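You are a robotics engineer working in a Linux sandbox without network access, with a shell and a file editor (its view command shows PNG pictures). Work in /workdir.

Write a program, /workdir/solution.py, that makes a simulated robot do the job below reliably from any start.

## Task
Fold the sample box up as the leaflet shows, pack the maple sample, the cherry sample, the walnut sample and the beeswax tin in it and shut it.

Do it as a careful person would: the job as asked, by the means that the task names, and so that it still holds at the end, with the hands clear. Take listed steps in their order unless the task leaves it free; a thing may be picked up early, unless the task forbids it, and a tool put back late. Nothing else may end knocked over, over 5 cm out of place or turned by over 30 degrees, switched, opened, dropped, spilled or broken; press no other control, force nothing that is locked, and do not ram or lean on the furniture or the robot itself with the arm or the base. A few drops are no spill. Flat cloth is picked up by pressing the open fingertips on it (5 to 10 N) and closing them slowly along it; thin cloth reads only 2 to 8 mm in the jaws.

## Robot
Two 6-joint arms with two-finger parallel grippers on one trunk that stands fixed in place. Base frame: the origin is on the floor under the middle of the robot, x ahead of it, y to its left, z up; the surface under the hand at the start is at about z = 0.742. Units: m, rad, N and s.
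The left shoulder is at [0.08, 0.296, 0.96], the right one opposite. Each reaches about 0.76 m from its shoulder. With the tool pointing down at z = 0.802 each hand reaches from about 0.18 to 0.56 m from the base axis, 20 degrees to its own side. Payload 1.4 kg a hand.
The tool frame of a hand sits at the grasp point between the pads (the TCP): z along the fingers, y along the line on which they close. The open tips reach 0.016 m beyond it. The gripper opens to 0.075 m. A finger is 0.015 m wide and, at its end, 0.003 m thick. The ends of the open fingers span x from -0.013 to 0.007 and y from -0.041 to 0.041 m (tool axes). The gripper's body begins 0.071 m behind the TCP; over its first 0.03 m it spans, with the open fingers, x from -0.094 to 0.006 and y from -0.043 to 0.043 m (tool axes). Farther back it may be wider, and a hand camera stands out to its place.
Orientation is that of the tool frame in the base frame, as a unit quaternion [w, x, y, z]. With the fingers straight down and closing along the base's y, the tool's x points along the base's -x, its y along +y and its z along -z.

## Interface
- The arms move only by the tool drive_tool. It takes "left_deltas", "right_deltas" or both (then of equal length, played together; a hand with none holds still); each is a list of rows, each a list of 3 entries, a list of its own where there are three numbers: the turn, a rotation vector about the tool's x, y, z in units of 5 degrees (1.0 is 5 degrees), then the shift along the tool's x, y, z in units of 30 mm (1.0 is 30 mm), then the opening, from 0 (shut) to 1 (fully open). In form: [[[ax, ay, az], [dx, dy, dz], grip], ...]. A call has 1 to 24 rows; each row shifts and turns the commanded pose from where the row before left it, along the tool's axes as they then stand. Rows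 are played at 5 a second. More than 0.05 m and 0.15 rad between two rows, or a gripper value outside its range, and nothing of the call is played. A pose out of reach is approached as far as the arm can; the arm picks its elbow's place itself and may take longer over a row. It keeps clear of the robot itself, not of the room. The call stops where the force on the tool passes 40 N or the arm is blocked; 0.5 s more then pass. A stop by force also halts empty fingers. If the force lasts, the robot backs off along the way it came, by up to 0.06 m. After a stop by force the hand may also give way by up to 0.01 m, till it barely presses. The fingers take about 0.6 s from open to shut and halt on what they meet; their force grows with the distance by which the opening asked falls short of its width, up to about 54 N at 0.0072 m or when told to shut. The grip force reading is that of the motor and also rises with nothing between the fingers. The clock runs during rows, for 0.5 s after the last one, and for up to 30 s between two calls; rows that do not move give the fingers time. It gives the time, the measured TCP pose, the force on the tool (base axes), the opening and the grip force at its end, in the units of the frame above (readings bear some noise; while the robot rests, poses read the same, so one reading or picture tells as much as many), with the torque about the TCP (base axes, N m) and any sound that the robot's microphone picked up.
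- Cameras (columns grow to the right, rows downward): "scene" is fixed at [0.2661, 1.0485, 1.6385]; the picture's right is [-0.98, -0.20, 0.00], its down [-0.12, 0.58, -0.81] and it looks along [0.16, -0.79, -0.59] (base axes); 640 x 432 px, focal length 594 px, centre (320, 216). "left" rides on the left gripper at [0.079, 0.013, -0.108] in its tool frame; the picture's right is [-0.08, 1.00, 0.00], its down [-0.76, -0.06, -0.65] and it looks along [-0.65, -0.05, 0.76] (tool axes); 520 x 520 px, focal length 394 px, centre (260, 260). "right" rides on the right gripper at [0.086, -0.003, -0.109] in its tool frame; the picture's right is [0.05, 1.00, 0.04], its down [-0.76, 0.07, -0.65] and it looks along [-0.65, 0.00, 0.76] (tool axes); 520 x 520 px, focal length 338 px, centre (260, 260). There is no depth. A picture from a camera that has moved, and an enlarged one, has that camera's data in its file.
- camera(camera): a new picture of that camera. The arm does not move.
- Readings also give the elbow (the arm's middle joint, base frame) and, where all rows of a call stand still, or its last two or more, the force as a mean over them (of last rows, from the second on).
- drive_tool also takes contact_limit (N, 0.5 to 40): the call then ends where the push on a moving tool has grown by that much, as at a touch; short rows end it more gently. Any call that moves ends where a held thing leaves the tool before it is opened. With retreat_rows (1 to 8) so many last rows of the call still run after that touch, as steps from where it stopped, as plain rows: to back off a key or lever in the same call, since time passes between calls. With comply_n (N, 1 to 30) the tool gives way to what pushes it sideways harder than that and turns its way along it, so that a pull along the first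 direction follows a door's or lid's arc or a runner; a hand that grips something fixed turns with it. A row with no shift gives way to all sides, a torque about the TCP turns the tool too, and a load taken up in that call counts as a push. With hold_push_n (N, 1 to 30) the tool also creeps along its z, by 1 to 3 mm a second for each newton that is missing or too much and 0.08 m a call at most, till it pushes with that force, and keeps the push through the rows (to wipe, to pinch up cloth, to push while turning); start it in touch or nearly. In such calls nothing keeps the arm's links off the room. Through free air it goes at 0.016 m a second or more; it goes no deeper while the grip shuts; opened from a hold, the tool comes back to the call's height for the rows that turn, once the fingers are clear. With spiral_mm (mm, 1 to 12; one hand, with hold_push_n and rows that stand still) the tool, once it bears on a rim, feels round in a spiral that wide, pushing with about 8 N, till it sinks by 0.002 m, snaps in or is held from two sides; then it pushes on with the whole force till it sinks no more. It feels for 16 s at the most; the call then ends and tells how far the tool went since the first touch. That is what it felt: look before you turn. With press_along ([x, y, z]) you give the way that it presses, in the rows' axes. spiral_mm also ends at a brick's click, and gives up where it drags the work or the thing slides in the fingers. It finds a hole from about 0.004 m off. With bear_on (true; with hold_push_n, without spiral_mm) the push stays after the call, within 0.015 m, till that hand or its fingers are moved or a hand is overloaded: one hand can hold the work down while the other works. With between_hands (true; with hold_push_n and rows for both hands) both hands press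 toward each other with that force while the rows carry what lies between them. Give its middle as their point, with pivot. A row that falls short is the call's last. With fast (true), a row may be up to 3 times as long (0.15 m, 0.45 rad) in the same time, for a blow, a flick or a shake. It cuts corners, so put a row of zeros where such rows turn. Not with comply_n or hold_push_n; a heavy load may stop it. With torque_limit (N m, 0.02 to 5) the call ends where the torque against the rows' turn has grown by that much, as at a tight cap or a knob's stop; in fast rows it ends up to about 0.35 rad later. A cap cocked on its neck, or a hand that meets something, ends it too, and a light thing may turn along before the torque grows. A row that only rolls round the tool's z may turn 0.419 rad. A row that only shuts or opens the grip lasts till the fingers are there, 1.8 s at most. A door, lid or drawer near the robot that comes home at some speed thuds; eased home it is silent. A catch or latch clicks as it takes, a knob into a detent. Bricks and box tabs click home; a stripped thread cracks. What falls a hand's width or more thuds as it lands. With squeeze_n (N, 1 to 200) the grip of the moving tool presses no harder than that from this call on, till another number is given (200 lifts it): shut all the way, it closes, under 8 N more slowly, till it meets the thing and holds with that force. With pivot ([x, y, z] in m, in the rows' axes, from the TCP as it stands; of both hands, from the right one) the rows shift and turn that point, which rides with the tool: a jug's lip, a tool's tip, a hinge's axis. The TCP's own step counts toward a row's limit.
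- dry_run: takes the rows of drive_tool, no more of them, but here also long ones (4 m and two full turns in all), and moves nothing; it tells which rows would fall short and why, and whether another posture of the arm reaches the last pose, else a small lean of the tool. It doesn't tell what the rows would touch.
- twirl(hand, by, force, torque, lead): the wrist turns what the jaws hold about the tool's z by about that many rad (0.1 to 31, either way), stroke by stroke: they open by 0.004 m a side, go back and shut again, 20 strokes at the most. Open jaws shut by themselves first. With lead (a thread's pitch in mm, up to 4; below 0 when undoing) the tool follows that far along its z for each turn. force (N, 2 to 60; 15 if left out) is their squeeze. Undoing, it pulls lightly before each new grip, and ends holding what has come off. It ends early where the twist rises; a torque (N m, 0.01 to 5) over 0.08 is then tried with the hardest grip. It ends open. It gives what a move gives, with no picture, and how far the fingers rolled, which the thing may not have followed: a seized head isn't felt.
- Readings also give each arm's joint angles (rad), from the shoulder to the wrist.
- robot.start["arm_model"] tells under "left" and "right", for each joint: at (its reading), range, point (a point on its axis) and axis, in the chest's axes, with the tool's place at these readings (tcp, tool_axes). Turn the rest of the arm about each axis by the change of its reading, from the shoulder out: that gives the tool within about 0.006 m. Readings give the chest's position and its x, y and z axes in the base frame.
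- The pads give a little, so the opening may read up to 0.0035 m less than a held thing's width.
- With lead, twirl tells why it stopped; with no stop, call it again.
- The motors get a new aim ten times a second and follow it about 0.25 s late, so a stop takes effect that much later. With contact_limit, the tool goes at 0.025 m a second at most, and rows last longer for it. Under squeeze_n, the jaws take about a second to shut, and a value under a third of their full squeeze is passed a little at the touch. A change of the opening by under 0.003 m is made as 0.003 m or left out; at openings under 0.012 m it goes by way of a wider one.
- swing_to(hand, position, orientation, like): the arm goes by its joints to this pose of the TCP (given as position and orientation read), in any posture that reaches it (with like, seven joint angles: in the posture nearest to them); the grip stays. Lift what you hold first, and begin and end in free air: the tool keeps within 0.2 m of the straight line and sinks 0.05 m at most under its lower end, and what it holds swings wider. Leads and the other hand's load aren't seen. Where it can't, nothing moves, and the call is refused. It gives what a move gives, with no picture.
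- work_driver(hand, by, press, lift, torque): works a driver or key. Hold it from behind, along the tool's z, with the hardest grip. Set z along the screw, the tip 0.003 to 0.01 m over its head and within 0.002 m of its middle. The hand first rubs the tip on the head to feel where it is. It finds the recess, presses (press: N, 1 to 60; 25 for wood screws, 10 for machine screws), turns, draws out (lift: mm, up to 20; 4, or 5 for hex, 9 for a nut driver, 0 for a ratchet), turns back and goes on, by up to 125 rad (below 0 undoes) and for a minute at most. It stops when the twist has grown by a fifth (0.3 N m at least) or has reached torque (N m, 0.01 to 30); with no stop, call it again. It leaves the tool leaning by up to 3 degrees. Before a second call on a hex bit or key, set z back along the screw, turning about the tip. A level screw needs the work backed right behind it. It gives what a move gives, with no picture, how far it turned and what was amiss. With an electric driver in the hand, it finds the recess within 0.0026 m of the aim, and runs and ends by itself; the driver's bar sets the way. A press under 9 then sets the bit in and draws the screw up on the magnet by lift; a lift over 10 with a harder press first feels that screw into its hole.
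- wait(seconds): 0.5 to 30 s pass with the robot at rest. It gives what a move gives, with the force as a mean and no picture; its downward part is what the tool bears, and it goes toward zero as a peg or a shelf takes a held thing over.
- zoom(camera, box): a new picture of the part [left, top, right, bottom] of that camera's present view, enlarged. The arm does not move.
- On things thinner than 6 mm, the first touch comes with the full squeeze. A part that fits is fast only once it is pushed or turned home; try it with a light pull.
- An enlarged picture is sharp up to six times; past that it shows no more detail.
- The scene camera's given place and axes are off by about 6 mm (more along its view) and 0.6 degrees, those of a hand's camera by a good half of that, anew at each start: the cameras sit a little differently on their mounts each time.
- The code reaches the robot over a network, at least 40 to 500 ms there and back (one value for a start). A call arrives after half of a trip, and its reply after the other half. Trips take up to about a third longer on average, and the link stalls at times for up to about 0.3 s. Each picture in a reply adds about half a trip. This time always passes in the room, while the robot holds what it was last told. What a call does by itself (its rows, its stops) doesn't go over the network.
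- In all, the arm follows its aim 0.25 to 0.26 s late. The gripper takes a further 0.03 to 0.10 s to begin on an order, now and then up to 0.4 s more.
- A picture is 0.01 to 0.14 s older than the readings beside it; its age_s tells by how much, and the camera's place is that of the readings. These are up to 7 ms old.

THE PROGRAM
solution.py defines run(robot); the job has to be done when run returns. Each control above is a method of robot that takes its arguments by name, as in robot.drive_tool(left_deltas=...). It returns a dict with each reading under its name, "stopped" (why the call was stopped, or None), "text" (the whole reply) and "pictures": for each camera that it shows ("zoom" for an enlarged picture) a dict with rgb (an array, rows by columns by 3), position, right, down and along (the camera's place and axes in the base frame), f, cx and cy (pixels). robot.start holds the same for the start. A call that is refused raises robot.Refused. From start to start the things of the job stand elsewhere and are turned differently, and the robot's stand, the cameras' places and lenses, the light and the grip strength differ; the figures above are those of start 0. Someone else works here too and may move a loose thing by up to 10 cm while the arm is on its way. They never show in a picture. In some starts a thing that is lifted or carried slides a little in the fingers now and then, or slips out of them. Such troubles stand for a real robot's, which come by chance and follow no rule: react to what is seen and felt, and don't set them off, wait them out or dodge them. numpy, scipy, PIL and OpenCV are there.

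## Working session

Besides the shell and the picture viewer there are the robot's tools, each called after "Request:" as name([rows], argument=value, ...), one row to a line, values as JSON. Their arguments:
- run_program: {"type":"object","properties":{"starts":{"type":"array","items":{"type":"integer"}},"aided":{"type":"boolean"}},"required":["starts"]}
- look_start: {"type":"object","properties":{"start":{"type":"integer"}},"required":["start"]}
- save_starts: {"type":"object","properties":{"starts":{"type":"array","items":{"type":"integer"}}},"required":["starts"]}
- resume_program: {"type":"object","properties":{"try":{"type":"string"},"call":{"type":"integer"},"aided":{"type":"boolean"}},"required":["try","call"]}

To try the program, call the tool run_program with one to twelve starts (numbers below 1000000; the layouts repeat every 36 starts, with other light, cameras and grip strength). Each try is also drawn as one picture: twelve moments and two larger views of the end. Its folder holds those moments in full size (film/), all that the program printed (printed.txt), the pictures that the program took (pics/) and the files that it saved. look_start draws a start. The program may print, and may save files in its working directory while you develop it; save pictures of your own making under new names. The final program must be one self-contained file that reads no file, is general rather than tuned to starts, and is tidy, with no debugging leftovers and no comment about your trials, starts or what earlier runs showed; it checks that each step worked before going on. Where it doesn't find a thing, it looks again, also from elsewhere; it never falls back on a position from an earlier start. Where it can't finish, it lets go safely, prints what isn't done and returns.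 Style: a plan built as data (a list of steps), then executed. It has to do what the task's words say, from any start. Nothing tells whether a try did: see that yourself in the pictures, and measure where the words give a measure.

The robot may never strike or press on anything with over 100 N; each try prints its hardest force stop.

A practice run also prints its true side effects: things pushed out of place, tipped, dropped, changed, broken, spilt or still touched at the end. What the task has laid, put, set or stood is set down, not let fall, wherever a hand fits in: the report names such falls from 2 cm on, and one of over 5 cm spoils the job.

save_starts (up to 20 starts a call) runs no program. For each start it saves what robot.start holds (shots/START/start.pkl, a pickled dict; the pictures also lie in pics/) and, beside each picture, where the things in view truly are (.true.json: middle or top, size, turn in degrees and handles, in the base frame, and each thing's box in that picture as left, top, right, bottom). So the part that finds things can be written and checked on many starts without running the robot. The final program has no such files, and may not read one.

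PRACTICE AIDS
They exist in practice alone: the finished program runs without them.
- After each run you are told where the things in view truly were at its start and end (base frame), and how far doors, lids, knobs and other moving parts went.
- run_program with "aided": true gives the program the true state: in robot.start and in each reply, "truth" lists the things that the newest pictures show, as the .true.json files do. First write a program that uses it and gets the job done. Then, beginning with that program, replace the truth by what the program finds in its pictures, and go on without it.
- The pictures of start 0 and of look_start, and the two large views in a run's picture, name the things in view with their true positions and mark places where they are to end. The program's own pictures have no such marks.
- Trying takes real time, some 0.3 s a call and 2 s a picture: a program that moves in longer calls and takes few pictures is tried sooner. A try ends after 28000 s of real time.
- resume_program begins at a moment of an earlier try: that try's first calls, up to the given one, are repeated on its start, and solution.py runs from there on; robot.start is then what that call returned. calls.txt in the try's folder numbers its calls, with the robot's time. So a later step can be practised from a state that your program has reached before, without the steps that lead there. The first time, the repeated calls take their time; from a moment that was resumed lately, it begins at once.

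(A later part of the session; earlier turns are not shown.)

```bash
cd /workdir && ./out 110 170 | grep -v "^     l aim \[ *[-0-9. ]*\] is .* g\(69\|7[0-4]\)"
```

```text
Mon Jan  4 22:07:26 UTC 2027
/workdir/runs/046_start12
   choose left cost 5 z [  0.   17.4 -98.5] q [ 40.  16. 124.  37.  81. -49.] min q3 78
   choose right cost 40 z [-32.3 -69.5 -64.3] q [ 23.  48. 104. -13.  58.  44.] min q3 103
  [235] watch  fit 298/404 moved [ 1. -5.] 0.0 err [ 5. -2.  0.] tilt 0
     91 is 91 r 37 ff [-1.1  0.  -0. ] push [-1.1  0.1 -0. ] 91.2
     101 is 103 r 37 ff [-2.2  0.  -0.4] push [-2.   0.3 -0.3] 103.3
     113 is 120 r 37 ff [-3.   0.  -1.3] push [-2.7  0.5 -0.7] 119.0
     130 is 134 r 37 ff [-2.9  0.  -2.4] push [-2.7  0.3 -1.7] 132.8
     144 is 140 r 38 ff [-2.9  0.  -4. ] push [-3.2  0.4 -6.2] 137.4
     150 is 142 r 38 ff [-3.5  0.  -5.9] push [-3.9  0.3 -9. ] 139.8
     152 is 146 r 38 ff [-4.3  0.  -8.2] push [ -4.7   0.4 -11.1] 143.3
     156 is 148 r 38 ff [ -4.6   0.  -10.3] push [ -4.9   0.4 -13.8] 145.0
     157 is 151 r 38 ff [ -5.4   0.  -12.7] push [ -5.7   0.3 -15.5] 147.6
     157 is 154 r 38 ff [ -6.1   0.  -14.4] push [ -6.3   0.3 -16.2] 150.3
     157 is 161 r 39 ff [ -6.5   0.  -15.3] push [ -6.2   0.2 -14.1] 158.5
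  [248] peak: lbe=-39.9 ls=94 rbe=-70.4 rfe=-70.4 rs=158.6 box [0.4, 0.075, 0.736] -178.0 tilt 0
  [252] watch ns=91(91.9)[68/94] nfe=-37(-36.1)[35/54] nbe=5(-36.1)[0/7] fit 310/453 moved [-1.  2.] -0.1 err [ 4. -0.  0.] tilt 0
CHECKPOINT ns call 252 clock 604.0
   choose right cost 2 z [   0.    0. -100.] q [ 21.   9. 134.  37.  90. 110.] min q3 89
   choose left cost 55 z [-18.4  61.6 -76.6] q [33. 57. 73. 20. 65. -1.] min q3 71
  [260] watch nbe=5(-36.1)[2/13] fit 294/415 moved [-1. -1.] 0.3 err [5. 0. 0.] tilt 0
    down r aim [ 82.  235.    1.5] is [ 87.9 239.3  -3. ] F [-2.5 -1.9 20.4] push [  0.8   0.5 -22.9] g62.0
     r aim [143.9 234.7  -1.7] is [149.8 238.6  -5. ] F [-2.5 -1.9 20.4] push [  6.    0.4 -20.1] g62.0
    sq r aim [132.9 234.8  -1.2] is [140.4 238.   -6.5] F [ 2.2  0.3 22.7] push [  5.    1.1 -17.8] g51.0
     pry 42 [119.4 235.3  24.7] 0.0394 10.1
  [269] watch nbe=5(-36.0)[1/13] nwing=22(22.5)[43/47] fit 297/416 moved [ 1. -1.] 0.1 err [ 5. -1.  0.] tilt 0
    60 r aim [115.1 235.   22.5] is [116.8 238.   20. ] F [ 7.5  1.8 -1.1] push [-3.6 -0.1  2.4] g43.8
     70 is 69 r 31 ff [-3.7 -0.   0.7] push [-3.8 -1.1 -0.1] 63.5
     79 is 76 r 30 ff [-3.8 -0.   0.7] push [-3.9 -1.2 -0.1] 70.7
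     86 is 88 r 30 ff [-4.1 -0.   0.3] push [-4.1 -1.4 -1.9] 83.2
     98 is 115 r 32 ff [-6.1 -0.  -0.8] push [-4.8 -1.1 -1. ] 107.7
     125 is 136 r 32 ff [-4.4 -0.  -3. ] push [-3.3 -0.5 -1.9] 130.2
     146 is 157 r 33 ff [-3.6 -0.  -5.4] push [-2.4 -0.2 -2.7] 152.8
     167 is 175 r 33 ff [-1.7 -0.  -7.4] push [-0.9 -0.3 -4.9] 172.0
     r aim [ 63.1 235.    3. ] is [ 60.1 238.6   2.8] F [ 1.3  0.1 22.9] push [ -0.9  -0.8 -22.4] g35.6
  [280] peak: lbe=-39.8 lfe=-39.8 ls=93.6 rbe=-36 rlw=172 rs=91.8 box [0.397, 0.072, 0.736] -177.0 tilt 0
  [284] watch nbe=5(-36.0)[1/13] nwing=99(100.4)[57/65] fit 304/427 moved [-3. -2.] 1.1 err [ 4. -0.  0.] tilt 0
CHECKPOINT nw call 284 clock 700.4
   choose left cost 4 z [  5.2   0.  -99.9] q [ 16.  55.  59.  73.  88. -99.] min q3 59
   choose right cost 7 z [   0.    0. -100.] q [25. 42. 94. 45. 89. 84.] min q3 91
Traceback (most recent call last):
  File "solution.py", line 1510, in run
    try: main(spy)
         ~~~~^^^^^
  File "solution.py", line 1549, in main
    job.tuck('front','far front ear',[(0,60),(0,110),(0,160),(0,210)]); checkpoint(job,'ffe')
    ~~~~~~~~^^^^^^^^^^^^^^^^^^^^^^^^^^^^^^^^^^^^^^^^^^^^^^^^^^^^^^^^^^
  File "solution.py", line 1390, in tuck
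    self.hold(other_hand(hand), [carton.at(*spot, 1.5) for spot in holds], [self.swept(hand, postures, 0.026)])
    ~~~~~~~~~^^^^^^^^^^^^^^^^^^^^^^^^^^^^^^^^^^^^^^^^^^^^^^^^^^^^^^^^^^^^^^^^^^^^^^^^^^^^^^^^^^^^^^^^^^^^^^^^^^
  File "solution.py", line 1046, in hold
    self.park(other_hand(hand))
    ~~~~~~~~~^^^^^^^^^^^^^^^^^^
  File "solution.py", line 990, in park
    self.travel(hand, PARKED)
    ~~~~~~~~~~~^^^^^^^^^^^^^^
  File "solution.py", line 987, in travel
    self.rig.swing({hand: way})
    ~~~~~~~~~~~~~~^^^^^^^^^^^^^
  File "solution.py", line 551, in swing
    self.play(paths)
    ~~~~~~~~~^^^^^^^
  File "solution.py", line 505, in play
    raise Halt("an arm was stopped on its way")
sol.Halt: an arm was stopped on its way
```

```bash
cd /workdir && ls && wc -l src/*.py exp/*.py && cat src/rig.py
```

```text
exp
mk
out
pics
runs
shots
solution.py
src
start0
tools
    70 src/arm.py
   205 src/carton.py
    73 src/dev.py
    60 src/dev0.py
   290 src/fold.py
     4 src/head.py
   148 src/job.py
    88 src/job0.py
   140 src/kin.py
   236 src/rig.py
   188 src/see.py
   105 src/space.py
    82 src/survey.py
     6 exp/a1.py
     6 exp/a2.py
     4 exp/a3.py
     5 exp/a4.py
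    10 exp/a5.py
    43 exp/e1.py
    18 exp/e2.py
    23 exp/e3.py
    19 exp/e4.py
    21 exp/e5.py
    37 exp/e6.py
    15 exp/e7.py
    14 exp/e8.py
  1910 total


# ---------------------------------------------------------------- the robot

class Failure(Exception):
    """A step can't be done."""


class Halt(Failure):
    """The robot has ended a move early."""


def tool_axes(along, x_hint):
    """Orientation with the fingers along a direction and the camera's side toward another."""
    z = unit(along)
    x = unit(np.asarray(x_hint, float) - z * (z @ x_hint))
    return np.column_stack([x, np.cross(z, x), z])


class Goal:
    """A true pose of a tool, with the force that it exerts there at one of its points and the jaws' gap."""

    def __init__(self, place, force=(0, 0, 0), point=(0, 0, 0), gap=None, rows=1):
        self.pose, self.gap, self.rows = place, gap, rows
        self.load = np.concatenate([force, np.cross(place[:3, :3] @ point, force)])


class Rig:
    """Moves the arms to true poses and takes pictures from true places."""

    def __init__(self, robot):
        self.robot = robot
        self.reply = robot.start
        self.arms = {hand: Arm(robot.start, hand) for hand in HANDS}
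        self.scene = View(robot.start["pictures"]["scene"], "scene")

    def joints(self, hand):
        """The motor angles, sharpened by the finer reading of the tool's position."""
        q = read_joints(self.reply, hand)
        T, J = self.arms[hand].chain.jacobian(q)
        return q + np.linalg.pinv(J[:3], 0.05) @ (self.reply[hand + "_position"] - T[:3, 3])

    def tool(self, hand):
        arm = self.arms[hand]
        return arm.frames(self.joints(hand), swing=arm.drift[0])[0]

    def aim(self, hand):
        return self.arms[hand].tool(self.arms[hand].aim)

    def gap(self, hand):
        return self.reply[hand + "_finger_gap"]

    def balls(self, hand):
        return arm_balls(self.arms[hand], self.joints(hand), self.gap(hand))

    def push(self, hand, point):
        """The force that a point of the tool exerts, from how far the joints trail their command."""
        arm, q = self.arms[hand], self.joints(hand)
        T, points, axes = arm.chain.frames(q)
        torques = STIFFNESS * (arm.chain.solve(arm.sent, q)[0] - q - arm.drift * DEAD_BAND)
        levers = np.cross(axes, apply(T, point) - points)
        return np.linalg.lstsq(levers / FRICTION[:, None], torques / FRICTION, rcond=None)[0]

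    def cut_short(self, hand):
        """Whether the motors' effort shows that the robot has dropped the command that was sent."""
        arm, q = self.arms[hand], self.joints(hand)
        J = arm.chain.jacobian(q)[1]
        felt = -J.T @ np.concatenate([self.reply[hand + "_force"], self.reply[hand + "_wrist_torque"]])
        missing = STIFFNESS * (arm.chain.solve(arm.sent, q)[0] - q) - felt
        weights = np.linalg.inv(J.T * np.repeat((1.5, 0.05), 3) ** 2 @ J + np.diag(FRICTION ** 2))
        return missing @ weights @ missing > felt @ weights @ felt + 40

    def play(self, paths, **options):
        """Plays lists of (motor angles, load, opening), aiming beyond them by what the joints give under the load."""
        rows = {hand: [] for hand in paths}
        for k in range(max(map(len, paths.values()))):
            ahead, parts = {}, 1
            for hand, path in paths.items():
                arm = self.arms[hand]
                q, arm.load, arm.grip = path[min(k, len(path) - 1)]
                arm.drift, arm.aim = np.clip(arm.drift + (q - arm.aim) / 0.006, -1, 1), q
                ahead[hand] = arm.chain.forward(q + arm.drift * DEAD_BAND + arm.chain.jacobian(q)[1].T @ arm.load / STIFFNESS)
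                shift, angle = np.linalg.norm(difference(arm.sent, ahead[hand]).reshape(2, 3), axis=1)
                parts = max(parts, 1 + int(shift / 0.0499), 1 + int(angle / 0.1499))
            for hand, T in ahead.items():
                arm = self.arms[hand]
                for left in range(parts, 0, -1):
                    step = inverse(arm.sent) @ blend(arm.sent, T, 1 / left)
                    arm.sent = T if left == 1 else arm.sent @ step
                    rows[hand].append(([np.round(rotvec_of(step[:3, :3]) / np.radians(5), 6).tolist(),
                                        np.round(step[:3, 3] / 0.03, 6).tolist(), float(arm.grip)], arm.sent))
        for first in range(0, len(rows[hand]), 24):
            for hand in rows:
                options[hand + "_deltas"], sent = map(list, zip(*rows[hand][first:first + 24]))
                self.arms[hand].sent = sent[-1]
            self.reply = self.robot.drive_tool(**options)
            dropped = self.reply["stopped"] or any(map(self.cut_short, HANDS))
            if dropped or "out of reach" in self.reply["text"]:
                for hand, arm in self.arms.items():
                    if dropped or hand + " hand out of reach" in self.reply["text"]:
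                        arm.aim, arm.load = self.joints(hand), np.zeros(6)
                        arm.sent = arm.chain.forward(arm.aim)
                raise Halt("an arm was stopped on its way")

    def move(self, goals, speed=0.15, rest=0, **options):
        """Takes tools along straight lines through lists of goals, in step with each other."""
        goals = {hand: way if isinstance(way, list) else [way] for hand, way in goals.items()}
        paths = {hand: [(self.arms[hand].aim, self.arms[hand].load, self.arms[hand].grip)] for hand in goals}
        now = {hand: self.aim(hand) for hand in goals}
        for k in range(max(map(len, goals.values()))):
            ahead = {hand: way[k] for hand, way in goals.items() if k < len(way) and way[k] is not None}
            count = 1
            for hand, goal in ahead.items():
                step = difference(now[hand], goal.pose)
                count = max(count, goal.rows, int(np.ceil(max(
                    np.linalg.norm(step[:3]) / min(0.04, speed / 5), np.linalg.norm(step[3:]) / min(0.11, speed * 2),
                    np.linalg.norm(goal.load[:3] - paths[hand][-1][1][:3]) / 3))))
            for hand, path in paths.items():
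                q, load, grip = path[-1]
                for share in np.arange(1, count + 1) / count:
                    if hand not in ahead:
                        path.append(path[-1])
                        continue
                    goal = ahead[hand]
                    q, miss = self.arms[hand].solve(blend(now[hand], goal.pose, share), q)
                    if miss > 0.004:
                        raise Failure(f"the {hand} hand can't reach its way")
                    opening = grip if goal.gap is None else grip + (np.clip(goal.gap / 0.075, 0, 1) - grip) * share
                    path.append((q, load + (goal.load - load) * share, opening))
            now.update({hand: goal.pose for hand, goal in ahead.items()})
        self.play({hand: path[1:] + [path[-1]] * rest for hand, path in paths.items()}, **options)

    def swing(self, postures):
        """Takes arms through lists of motor angles."""
        paths = {}
        for hand, stops in postures.items():
            arm, path = self.arms[hand], []
            stops = [arm.aim] + list(stops)
            fine = [a + (b - a) * share for a, b in zip(stops[:-1], stops[1:])
                    for share in np.linspace(0, 1, 2 + int(np.abs(b - a).max() / 0.012))[1:]]
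            T, q, previous = arm.sent, arm.aim, arm.aim
            for ahead in fine:
                step = difference(T, arm.chain.forward(ahead))
                if np.linalg.norm(step[:3]) > 0.046 or np.linalg.norm(step[3:]) > 0.14 or np.abs(ahead - q).max() > 0.17:
                    path.append(previous)
                    T, q = arm.chain.forward(previous), previous
                previous = ahead
            paths[hand] = [(q, np.zeros(6), arm.grip) for q in path + [stops[-1]] * 3]
        self.play(paths)

    def look(self, hand):
        arm = self.arms[hand]
        view = View(self.robot.camera(camera=hand)["pictures"][hand], hand, self.tool(hand) @ arm.camera_on_tool())
        view.joints, view.swing, view.gap = self.joints(hand), arm.drift[0], self.gap(hand)
        view.hidden = hand_outline(view, arm.camera_on_tool(), view.gap)
        view.hide(self.balls(other_hand(hand)))
        return view

    def look_scene(self, points):
        """An enlarged picture of the part of the scene that holds these points."""
        pixels = self.scene.pixels(points)
        low = np.clip(pixels.min(axis=0) - 8, 0, self.scene.size - 60)
        high = np.clip(pixels.max(axis=0) + 8, low + 60, self.scene.size)
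        reply = self.robot.zoom(camera="scene", box=[int(v) for v in (*low, *high)])
        view = View(reply["pictures"]["zoom"], "scene", self.scene.place)
        view.hide(np.vstack([self.balls(hand) for hand in HANDS]))
        return view


FINGER_MARK = vec(0.0048, 0, 0.0165) + 0.003 * vec(-0.84, 0, -0.54)
JOINT_SCATTER = np.radians([0.06, 0.04, 0.04, 0.07, 0.1, 0.12])


class Survey:
    """Sightings of the flat blank and the fingertips, and the arms' and cameras' errors that explain them."""

    def __init__(self, rig, blank):
        self.rig = rig
        self.blanks = [blank]
        self.sightings = []
        self.fingertips = {}
        self.scene_error = np.zeros(6)

    def add(self, view, found):
        seen, covariance = found
        covariance = covariance + np.diag(vec(2, 2, 2, 8, 8, 4) * 1e-4) ** 2
        if view.camera in HANDS:
            _, points, axes = self.rig.arms[view.camera].frames(view.joints)
            R = self.blanks[-1][:3, :3]
            J = np.vstack([(np.cross(axes, self.blanks[-1][:3, 3] - points) @ R).T, (axes @ R).T]) * JOINT_SCATTER
            covariance = covariance + J @ J.T
        self.sightings.append((view, len(self.blanks) - 1, seen, np.linalg.inv(np.linalg.cholesky(covariance))))

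    def misses(self, camera, errors, blanks):
        if camera == "scene":
            out = [errors / vec(0.006, 0.006, 0.012, 0.01, 0.01, 0.01)]
        else:
            arm = self.rig.arms[camera]
            out = [(errors - ERROR_USUAL) / ERROR_SPREAD]
            if camera in self.fingertips:
                view, travel, tips = self.fingertips[camera]
                marks = view.pixels(FINGER_MARK + np.outer([-0.5, 0.5], EY) * travel, arm.camera_on_tool(errors))
                thickness = (tips[3] - tips[2]) / 2
                out.append((marks - [tips[0] + thickness, tips[1] - thickness]).ravel() / 0.4)
        for view, stage, seen, weights in self.sightings:
            if view.camera == camera:
                place = (nudged(view.given, errors) if camera == "scene" else
                         arm.frames(view.joints, errors, view.swing)[0] @ arm.camera_on_tool(errors))
                out.append(weights @ difference(np.eye(4), inverse(blanks[stage]) @ place @ seen))
        return np.concatenate(out)

    def solve(self):
        """Gauss-Newton over the blank's place and the errors of both arms and the scene camera."""
        def moved(step):
            return [nudged(blank, vec(u, v, step[0], 0, 0, angle))
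                    for blank, (u, v, angle) in zip(self.blanks, step[1:ends[0]].reshape(-1, 3))]
        errors = {"scene": self.scene_error, **{hand: arm.errors for hand, arm in self.rig.arms.items()}}
        ends = np.cumsum([1 + 3 * len(self.blanks)] + [len(e) for e in errors.values()])
        for _ in range(3):
            rows, values = [], []
            for (camera, e), first, last in zip(errors.items(), ends, ends[1:]):
                value = self.misses(camera, e, self.blanks)
                J = np.zeros((len(value), ends[-1]))
                J[:, :ends[0]] = np.array([self.misses(camera, e, moved(d)) - value for d in 1e-6 * np.eye(ends[0])]).T
                J[:, first:last] = np.array([self.misses(camera, e + d, self.blanks) - value
                                             for d in 1e-6 * np.eye(len(e))]).T
                trust = (1 + (value / 4) ** 2) ** -0.5
                rows.append(J * 1e6 * trust[:, None])
                values.append(value * trust)
            step = -np.linalg.lstsq(np.vstack(rows), np.concatenate(values), rcond=None)[0]
            self.blanks = moved(step)
            for e, first, last in zip(errors.values(), ends, ends[1:]):
                e += step[first:last]
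            if np.abs(step).max() < 2e-3:
                break
        self.rig.scene.place = nudged(self.rig.scene.given, self.scene_error)
```

```bash
cd /workdir && cat src/kin.py src/arm.py src/space.py
```

```text
import copy
import itertools

import numpy as np
import cv2
from scipy.optimize import least_squares
from scipy.spatial.distance import cdist
from scipy.spatial.transform import Rotation

# ---------------------------------------------------------------- geometry

HANDS = ("left", "right")
JOINTS = [0, 1, 3, 4, 5, 6]
EX, EY, EZ = np.eye(3)


def other_hand(hand):
    return HANDS[hand == "left"]


def vec(*values):
    return np.array(values, float)


def unit(v):
    v = np.asarray(v, float)
    return v / np.linalg.norm(v)


def sind(degrees):
    return np.sin(np.radians(degrees))


def cosd(degrees):
    return np.cos(np.radians(degrees))


def rot(rotvec):
    return cv2.Rodrigues(np.asarray(rotvec, float))[0]


def rotvec_of(matrix):
    return Rotation.from_matrix(matrix).as_rotvec()


def turn(axis, degrees):
    return rot(unit(axis) * np.radians(degrees))


def pose(rotation=None, position=(0, 0, 0)):
    T = np.eye(4)
    if rotation is not None:
        T[:3, :3] = rotation
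    T[:3, 3] = position
    return T


def inverse(T):
    return pose(T[:3, :3].T, -T[:3, :3].T @ T[:3, 3])


def apply(T, points):
    return np.asarray(points, float) @ T[:3, :3].T + T[:3, 3]


def about(point, rotation):
    """The motion that turns space about a point."""
    return pose(rotation, point - rotation @ point)


def blend(A, B, share):
    step = rotvec_of(A[:3, :3].T @ B[:3, :3])
    return pose(A[:3, :3] @ rot(step * share), A[:3, 3] + (B[:3, 3] - A[:3, 3]) * share)


def difference(A, B):
    """Shift and turn, in the outer frame, that lead from pose A to pose B."""
    return np.concatenate([B[:3, 3] - A[:3, 3], rotvec_of(B[:3, :3] @ A[:3, :3].T)])


def read_pose(reply, hand):
    w, x, y, z = reply[hand + "_orientation"]
    return pose(Rotation.from_quat([x, y, z, w]).as_matrix(), reply[hand + "_position"])


def read_joints(reply, hand):
    return np.array(reply[hand + "_joint angles"], float)[JOINTS]


class Chain:
    """Kinematics of one arm, as its motors see it."""

    def __init__(self, start, hand):
        model = start["arm_model"][hand]
        chest = pose(np.array(start["chest axes"], float).T, start["chest position"])
        self.rest = np.array(model["at"])[JOINTS]
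        self.low, self.high = np.array(model["range"])[JOINTS].T
        self.points = apply(chest, np.array(model["point"])[JOINTS])
        self.axes = np.array([unit(chest[:3, :3] @ model["axis"][j]) for j in JOINTS])
        axes = Rotation.from_matrix(chest[:3, :3] @ np.array(model["tool_axes"]).T).as_matrix()
        self.tool = pose(axes, apply(chest, model["tcp"]))

    def links(self, q):
        """How each link has moved from the posture of the model."""
        T, out = np.eye(4), []
        for point, axis, angle in zip(self.points, self.axes, q - self.rest):
            T = T @ about(point, rot(axis * angle))
            out.append(T)
        return out

    def frames(self, q):
        """The tool's pose, and a point and the direction of each joint's axis."""
        links = self.links(q)
        points = np.array([apply(T, p) for T, p in zip(links, self.points)])
        axes = np.array([T[:3, :3] @ a for T, a in zip(links, self.axes)])
        return links[-1] @ self.tool, points, axes

    def forward(self, q):
        return self.links(q)[-1] @ self.tool

    def jacobian(self, q):
        T, points, axes = self.frames(q)
        return T, np.vstack([np.cross(axes, T[:3, 3] - points).T, axes.T])

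    def solve(self, goal, seed, margin=0.0):
        """Joint angles near seed that reach the pose, and what is left over (m)."""
        q = np.array(seed, float)
        weight = vec(1, 1, 1, 0.2, 0.2, 0.2)
        for _ in range(60):
            T, J = self.jacobian(q)
            miss = difference(T, goal) * weight
            if np.linalg.norm(miss) < 2e-5:
                break
            J = J * weight[:, None]
            step = np.linalg.solve(J.T @ J + 1e-5 * np.eye(6), J.T @ miss)
            step *= min(1.0, 0.4 / np.abs(step).max())
            before, q = q, np.clip(q + step, self.low + margin, self.high - margin)
            if np.abs(q - before).max() < 1e-5:
                break
        return q, np.linalg.norm(miss)


# ---------------------------------------------------------------- arms

# Kinds of error between an arm's readings and its true place: slots and usual size.
OFFSET, GAIN, SAG, PLAY, FOOT, MOUNT, LENGTH = (slice(6 * k, 6 * k + 6) for k in range(7))
ERROR_SPREAD = np.concatenate([
    np.radians([1.0, 1.0, 1.0, 2.5, 2.5, 2.5]),
    [0.006] * 6,
    np.radians([0.01, 0.08, 0.08, 0.3, 0.3, 0.01]),
    np.radians([0.05, 0.01, 0.01, 0.08, 0.08, 0.08]),
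    [0.005] * 3, np.radians([1.0, 1.2, 0.3]),
    [0.003] * 3, np.radians([0.4] * 3),
    [0.003] * 6])
ERROR_USUAL = np.zeros(len(ERROR_SPREAD))
ERROR_USUAL[SAG] = np.radians([0, 0.05, 0.05, 0.25, 0.25, 0])
ERROR_USUAL[PLAY] = np.radians([0.13, 0, 0, 0.12, 0.12, 0.05])
LINK_WEIGHTS = vec(0, 14, 10, 4.5, 4, 7)
CARRIES = np.triu(np.ones((6, 6)))
STIFFNESS = vec(80, 80, 80, 10, 10, 10)
FRICTION = vec(0.4, 0.6, 0.6, 0.06, 0.06, 0.06)
DEAD_BAND = 0.004


class Arm:
    """One arm: where its tool truly is for given motor angles, and the reverse."""

    def __init__(self, start, hand):
        self.hand = hand
        self.side = 1 if hand == "left" else -1
        self.chain = Chain(start, hand)
        self.errors = ERROR_USUAL.copy()
        self.mount = inverse(read_pose(start, hand)) @ camera_pose(start["pictures"][hand])
        self.sent = read_pose(start, hand)
        self.aim = self.chain.solve(self.sent, read_joints(start, hand))[0]
        self.grip = min(1.0, start[hand + "_finger_gap"] / 0.0745)
        self.load, self.drift = np.zeros(6), np.zeros(6)

    def frames(self, q, errors=None, swing=0.0):
        """True pose of the tool, true joint points and axes."""
        e = self.errors if errors is None else errors
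        T, points, axes = self.chain.frames(q)
        middles = (points + np.vstack([points[1:], apply(T, (-0.04, 0, -0.05))])) / 2
        lever = CARRIES @ (middles * LINK_WEIGHTS[:, None]) - points * (CARRIES @ LINK_WEIGHTS)[:, None]
        load = lever[:, 0] * axes[:, 1] - lever[:, 1] * axes[:, 0]
        lean = np.tanh(load / 0.05)
        lean[0] = -swing
        bent = q + e[OFFSET] + e[GAIN] * (q - vec(0.5, 0.6, 1.4, 1, 1.5, 0)) + e[SAG] * load + e[PLAY] * lean
        T, points, axes = self.chain.frames(bent)
        T[:3, 3] += e[LENGTH] @ np.diff(np.vstack([points, T[:3, 3]]), axis=0)
        foot = about(points[0], rot(e[FOOT][3:]))
        foot[:3, 3] += e[FOOT][:3]
        return foot @ T, apply(foot, points), axes @ foot[:3, :3].T

    def tool(self, q):
        return self.frames(q)[0]

    def camera_on_tool(self, errors=None):
        e = (self.errors if errors is None else errors)[MOUNT]
        return self.mount @ pose(rot(e[3:]), e[:3])

    def solve(self, goal, seed, margin=0.02):
        """Motor angles that bring the tool truly to the pose, and what is left over (m)."""
        q, miss = np.array(seed, float), 0.0
        for _ in range(4):
            before = q
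            q, miss = self.chain.solve(goal @ inverse(self.tool(q)) @ self.chain.forward(q), q, margin)
            if np.abs(q - before).max() < 4e-3:
                break
        return q, miss


# ---------------------------------------------------------------- free space

def hand_balls(gap, camera):
    """Balls (x, y, z, radius in the tool frame) that cover a hand and its camera."""
    half = gap / 2
    finger = [(-0.001, 0.0015, 0.012, 0.005), (-0.004, 0.002, 0.002, 0.009), (-0.008, 0.004, -0.014, 0.014),
              (-0.019, 0.004, -0.017, 0.012), (-0.008, 0.008, -0.034, 0.015), (-0.034, 0.008, -0.038, 0.016),
              (-0.008, 0.013, -0.062, 0.019), (-0.033, 0.013, -0.060, 0.018), (-0.058, 0.013, -0.063, 0.018),
              (-0.082, 0.013, -0.070, 0.018)]
    balls = [(x, side * (half + y), z, r) for x, y, z, r in finger for side in (1, -1)]
    balls += [(x, y, -0.085, 0.026) for x in (-0.013, -0.044, -0.075) for y in (-0.026, 0.026)]
    balls += [(-0.044, 0, -0.115, 0.036), (-0.044, 0, -0.15, 0.036), (-0.044, 0, -0.185, 0.04), (-0.085, 0, -0.11, 0.02)]
    rod = vec(-0.02, 0, -0.125)
    balls += [(*(rod + (camera - rod) * share), 0.011) for share in (0.2, 0.4, 0.6, 0.8)]
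    return np.array(balls + [(*(camera + vec(0.008, 0, -0.01)), 0.021)])


def arm_balls(arm, q, gap):
    """Balls (base frame) that cover an arm from the shoulder to the fingertips."""
    T, points, axes = arm.frames(q)
    hand = hand_balls(gap, arm.mount[:3, 3])
    hand[:, :3] = apply(T, hand[:, :3])
    forearm = points[2] + rot(-axes[2] * 1.33) @ unit(points[3] - points[2]) * 0.06
    links = [(*(a + (b - a) * share), radius) for a, b, count, radius in
             ((points[1], points[2], 6, 0.046), (forearm, points[3], 7, 0.041), (points[3], points[4], 3, 0.042))
             for share in np.linspace(0, 1, count)]
    return np.vstack([hand, links[1:]])


class Block:
    """An obstacle: a cuboid given by its pose and its extent in that frame."""

    def __init__(self, place, low, high):
        self.into = inverse(place)
        self.middle, self.half = (vec(*high) + low) / 2, (vec(*high) - low) / 2

    def clearance(self, balls):
        beyond = np.abs(apply(self.into, balls[:, :3]) - self.middle) - self.half
        return np.min(np.linalg.norm(np.maximum(beyond, 0), axis=1) + np.minimum(beyond.max(axis=1), 0) - balls[:, 3])


class Balls:
    """An obstacle made of balls."""

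    def __init__(self, balls):
        self.balls = balls

    def clearance(self, balls):
        return np.min(cdist(balls[:, :3], self.balls[:, :3]) - balls[:, 3:] - self.balls[:, 3])


TRUNK = [Block(np.eye(4), (-0.2, -0.42, 0.83), (0.13, 0.42, 0.895)),
         Block(np.eye(4), (-0.12, -0.06, 0.0), (0.03, 0.06, 1.6))]


def find_way(arm, goal, gap, obstacles, wish=0.025):
    """Motor angles to pass through from the arm's aim to a goal, clear of the obstacles; None if there's no way."""
    def room(q):
        balls = arm_balls(arm, q, gap)
        return min(obstacle.clearance(balls) for obstacle in obstacles)

    start = arm.aim
    ends = [(q, min(wish, room(q) - 0.002)) for q in (start, goal)]

    def free(q):
        return room(q) > min([wish] + [least + 0.04 * np.abs(q - end).max() for end, least in ends])

    def straight(a, b):
        shares = np.linspace(0, 1, 2 + int(np.abs(b - a) @ vec(1, 1, 1, 0.6, 0.5, 0.35) / 0.05))[1:]
        return all(free(a + (b - a) * share) for share in random.permutation(shares))

    random = np.random.default_rng(0)
    if straight(start, goal):
        return [goal]
    trees = [[(start, None)], [(goal, None)]]
    for attempt in range(1500):
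        tree, other = trees[attempt % 2], trees[1 - attempt % 2]
        spread = min(1.0, 0.2 + attempt / 150) * vec(0.5, 0.6, 0.6, 0.7, 0.6, 0.7)
        aim = start + (goal - start) * random.uniform() + random.normal(size=6) * spread - vec(0, 0.2, 0, 0, 0, 0)
        near = min(tree, key=lambda node: np.abs(node[0] - aim).sum())
        q = near[0] + (aim - near[0]) * random.choice([0.25, 0.5, 1.0])
        q = np.clip(q, arm.chain.low + SAFE_FROM_LOW, arm.chain.high - SAFE_FROM_HIGH)
        if not straight(near[0], q):
            continue
        tree.append((q, near))
        for link in (other[0], min(other, key=lambda node: np.abs(node[0] - q).sum())):
            if straight(q, link[0]):
                halves = []
                for node in (tree[-1], link)[::1 - 2 * (attempt % 2)]:
                    halves.append([])
                    while node:
                        halves[-1].append(node[0])
                        node = node[1]
                stops, way = halves[0][::-1] + halves[1], []
                while len(stops) > 1:
                    stops = stops[next(k for k in range(len(stops) - 1, 0, -1) if k == 1 or straight(stops[0], stops[k])):]
                    way.append(stops[0])
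                return way
    return None


SAFE_FROM_LOW = vec(0.1, 0.3, 0.35, 0.1, 0.3, 0.05)
SAFE_FROM_HIGH = vec(0.1, 0.1, 0.3, 0.06, 0.3, 0.05)
```

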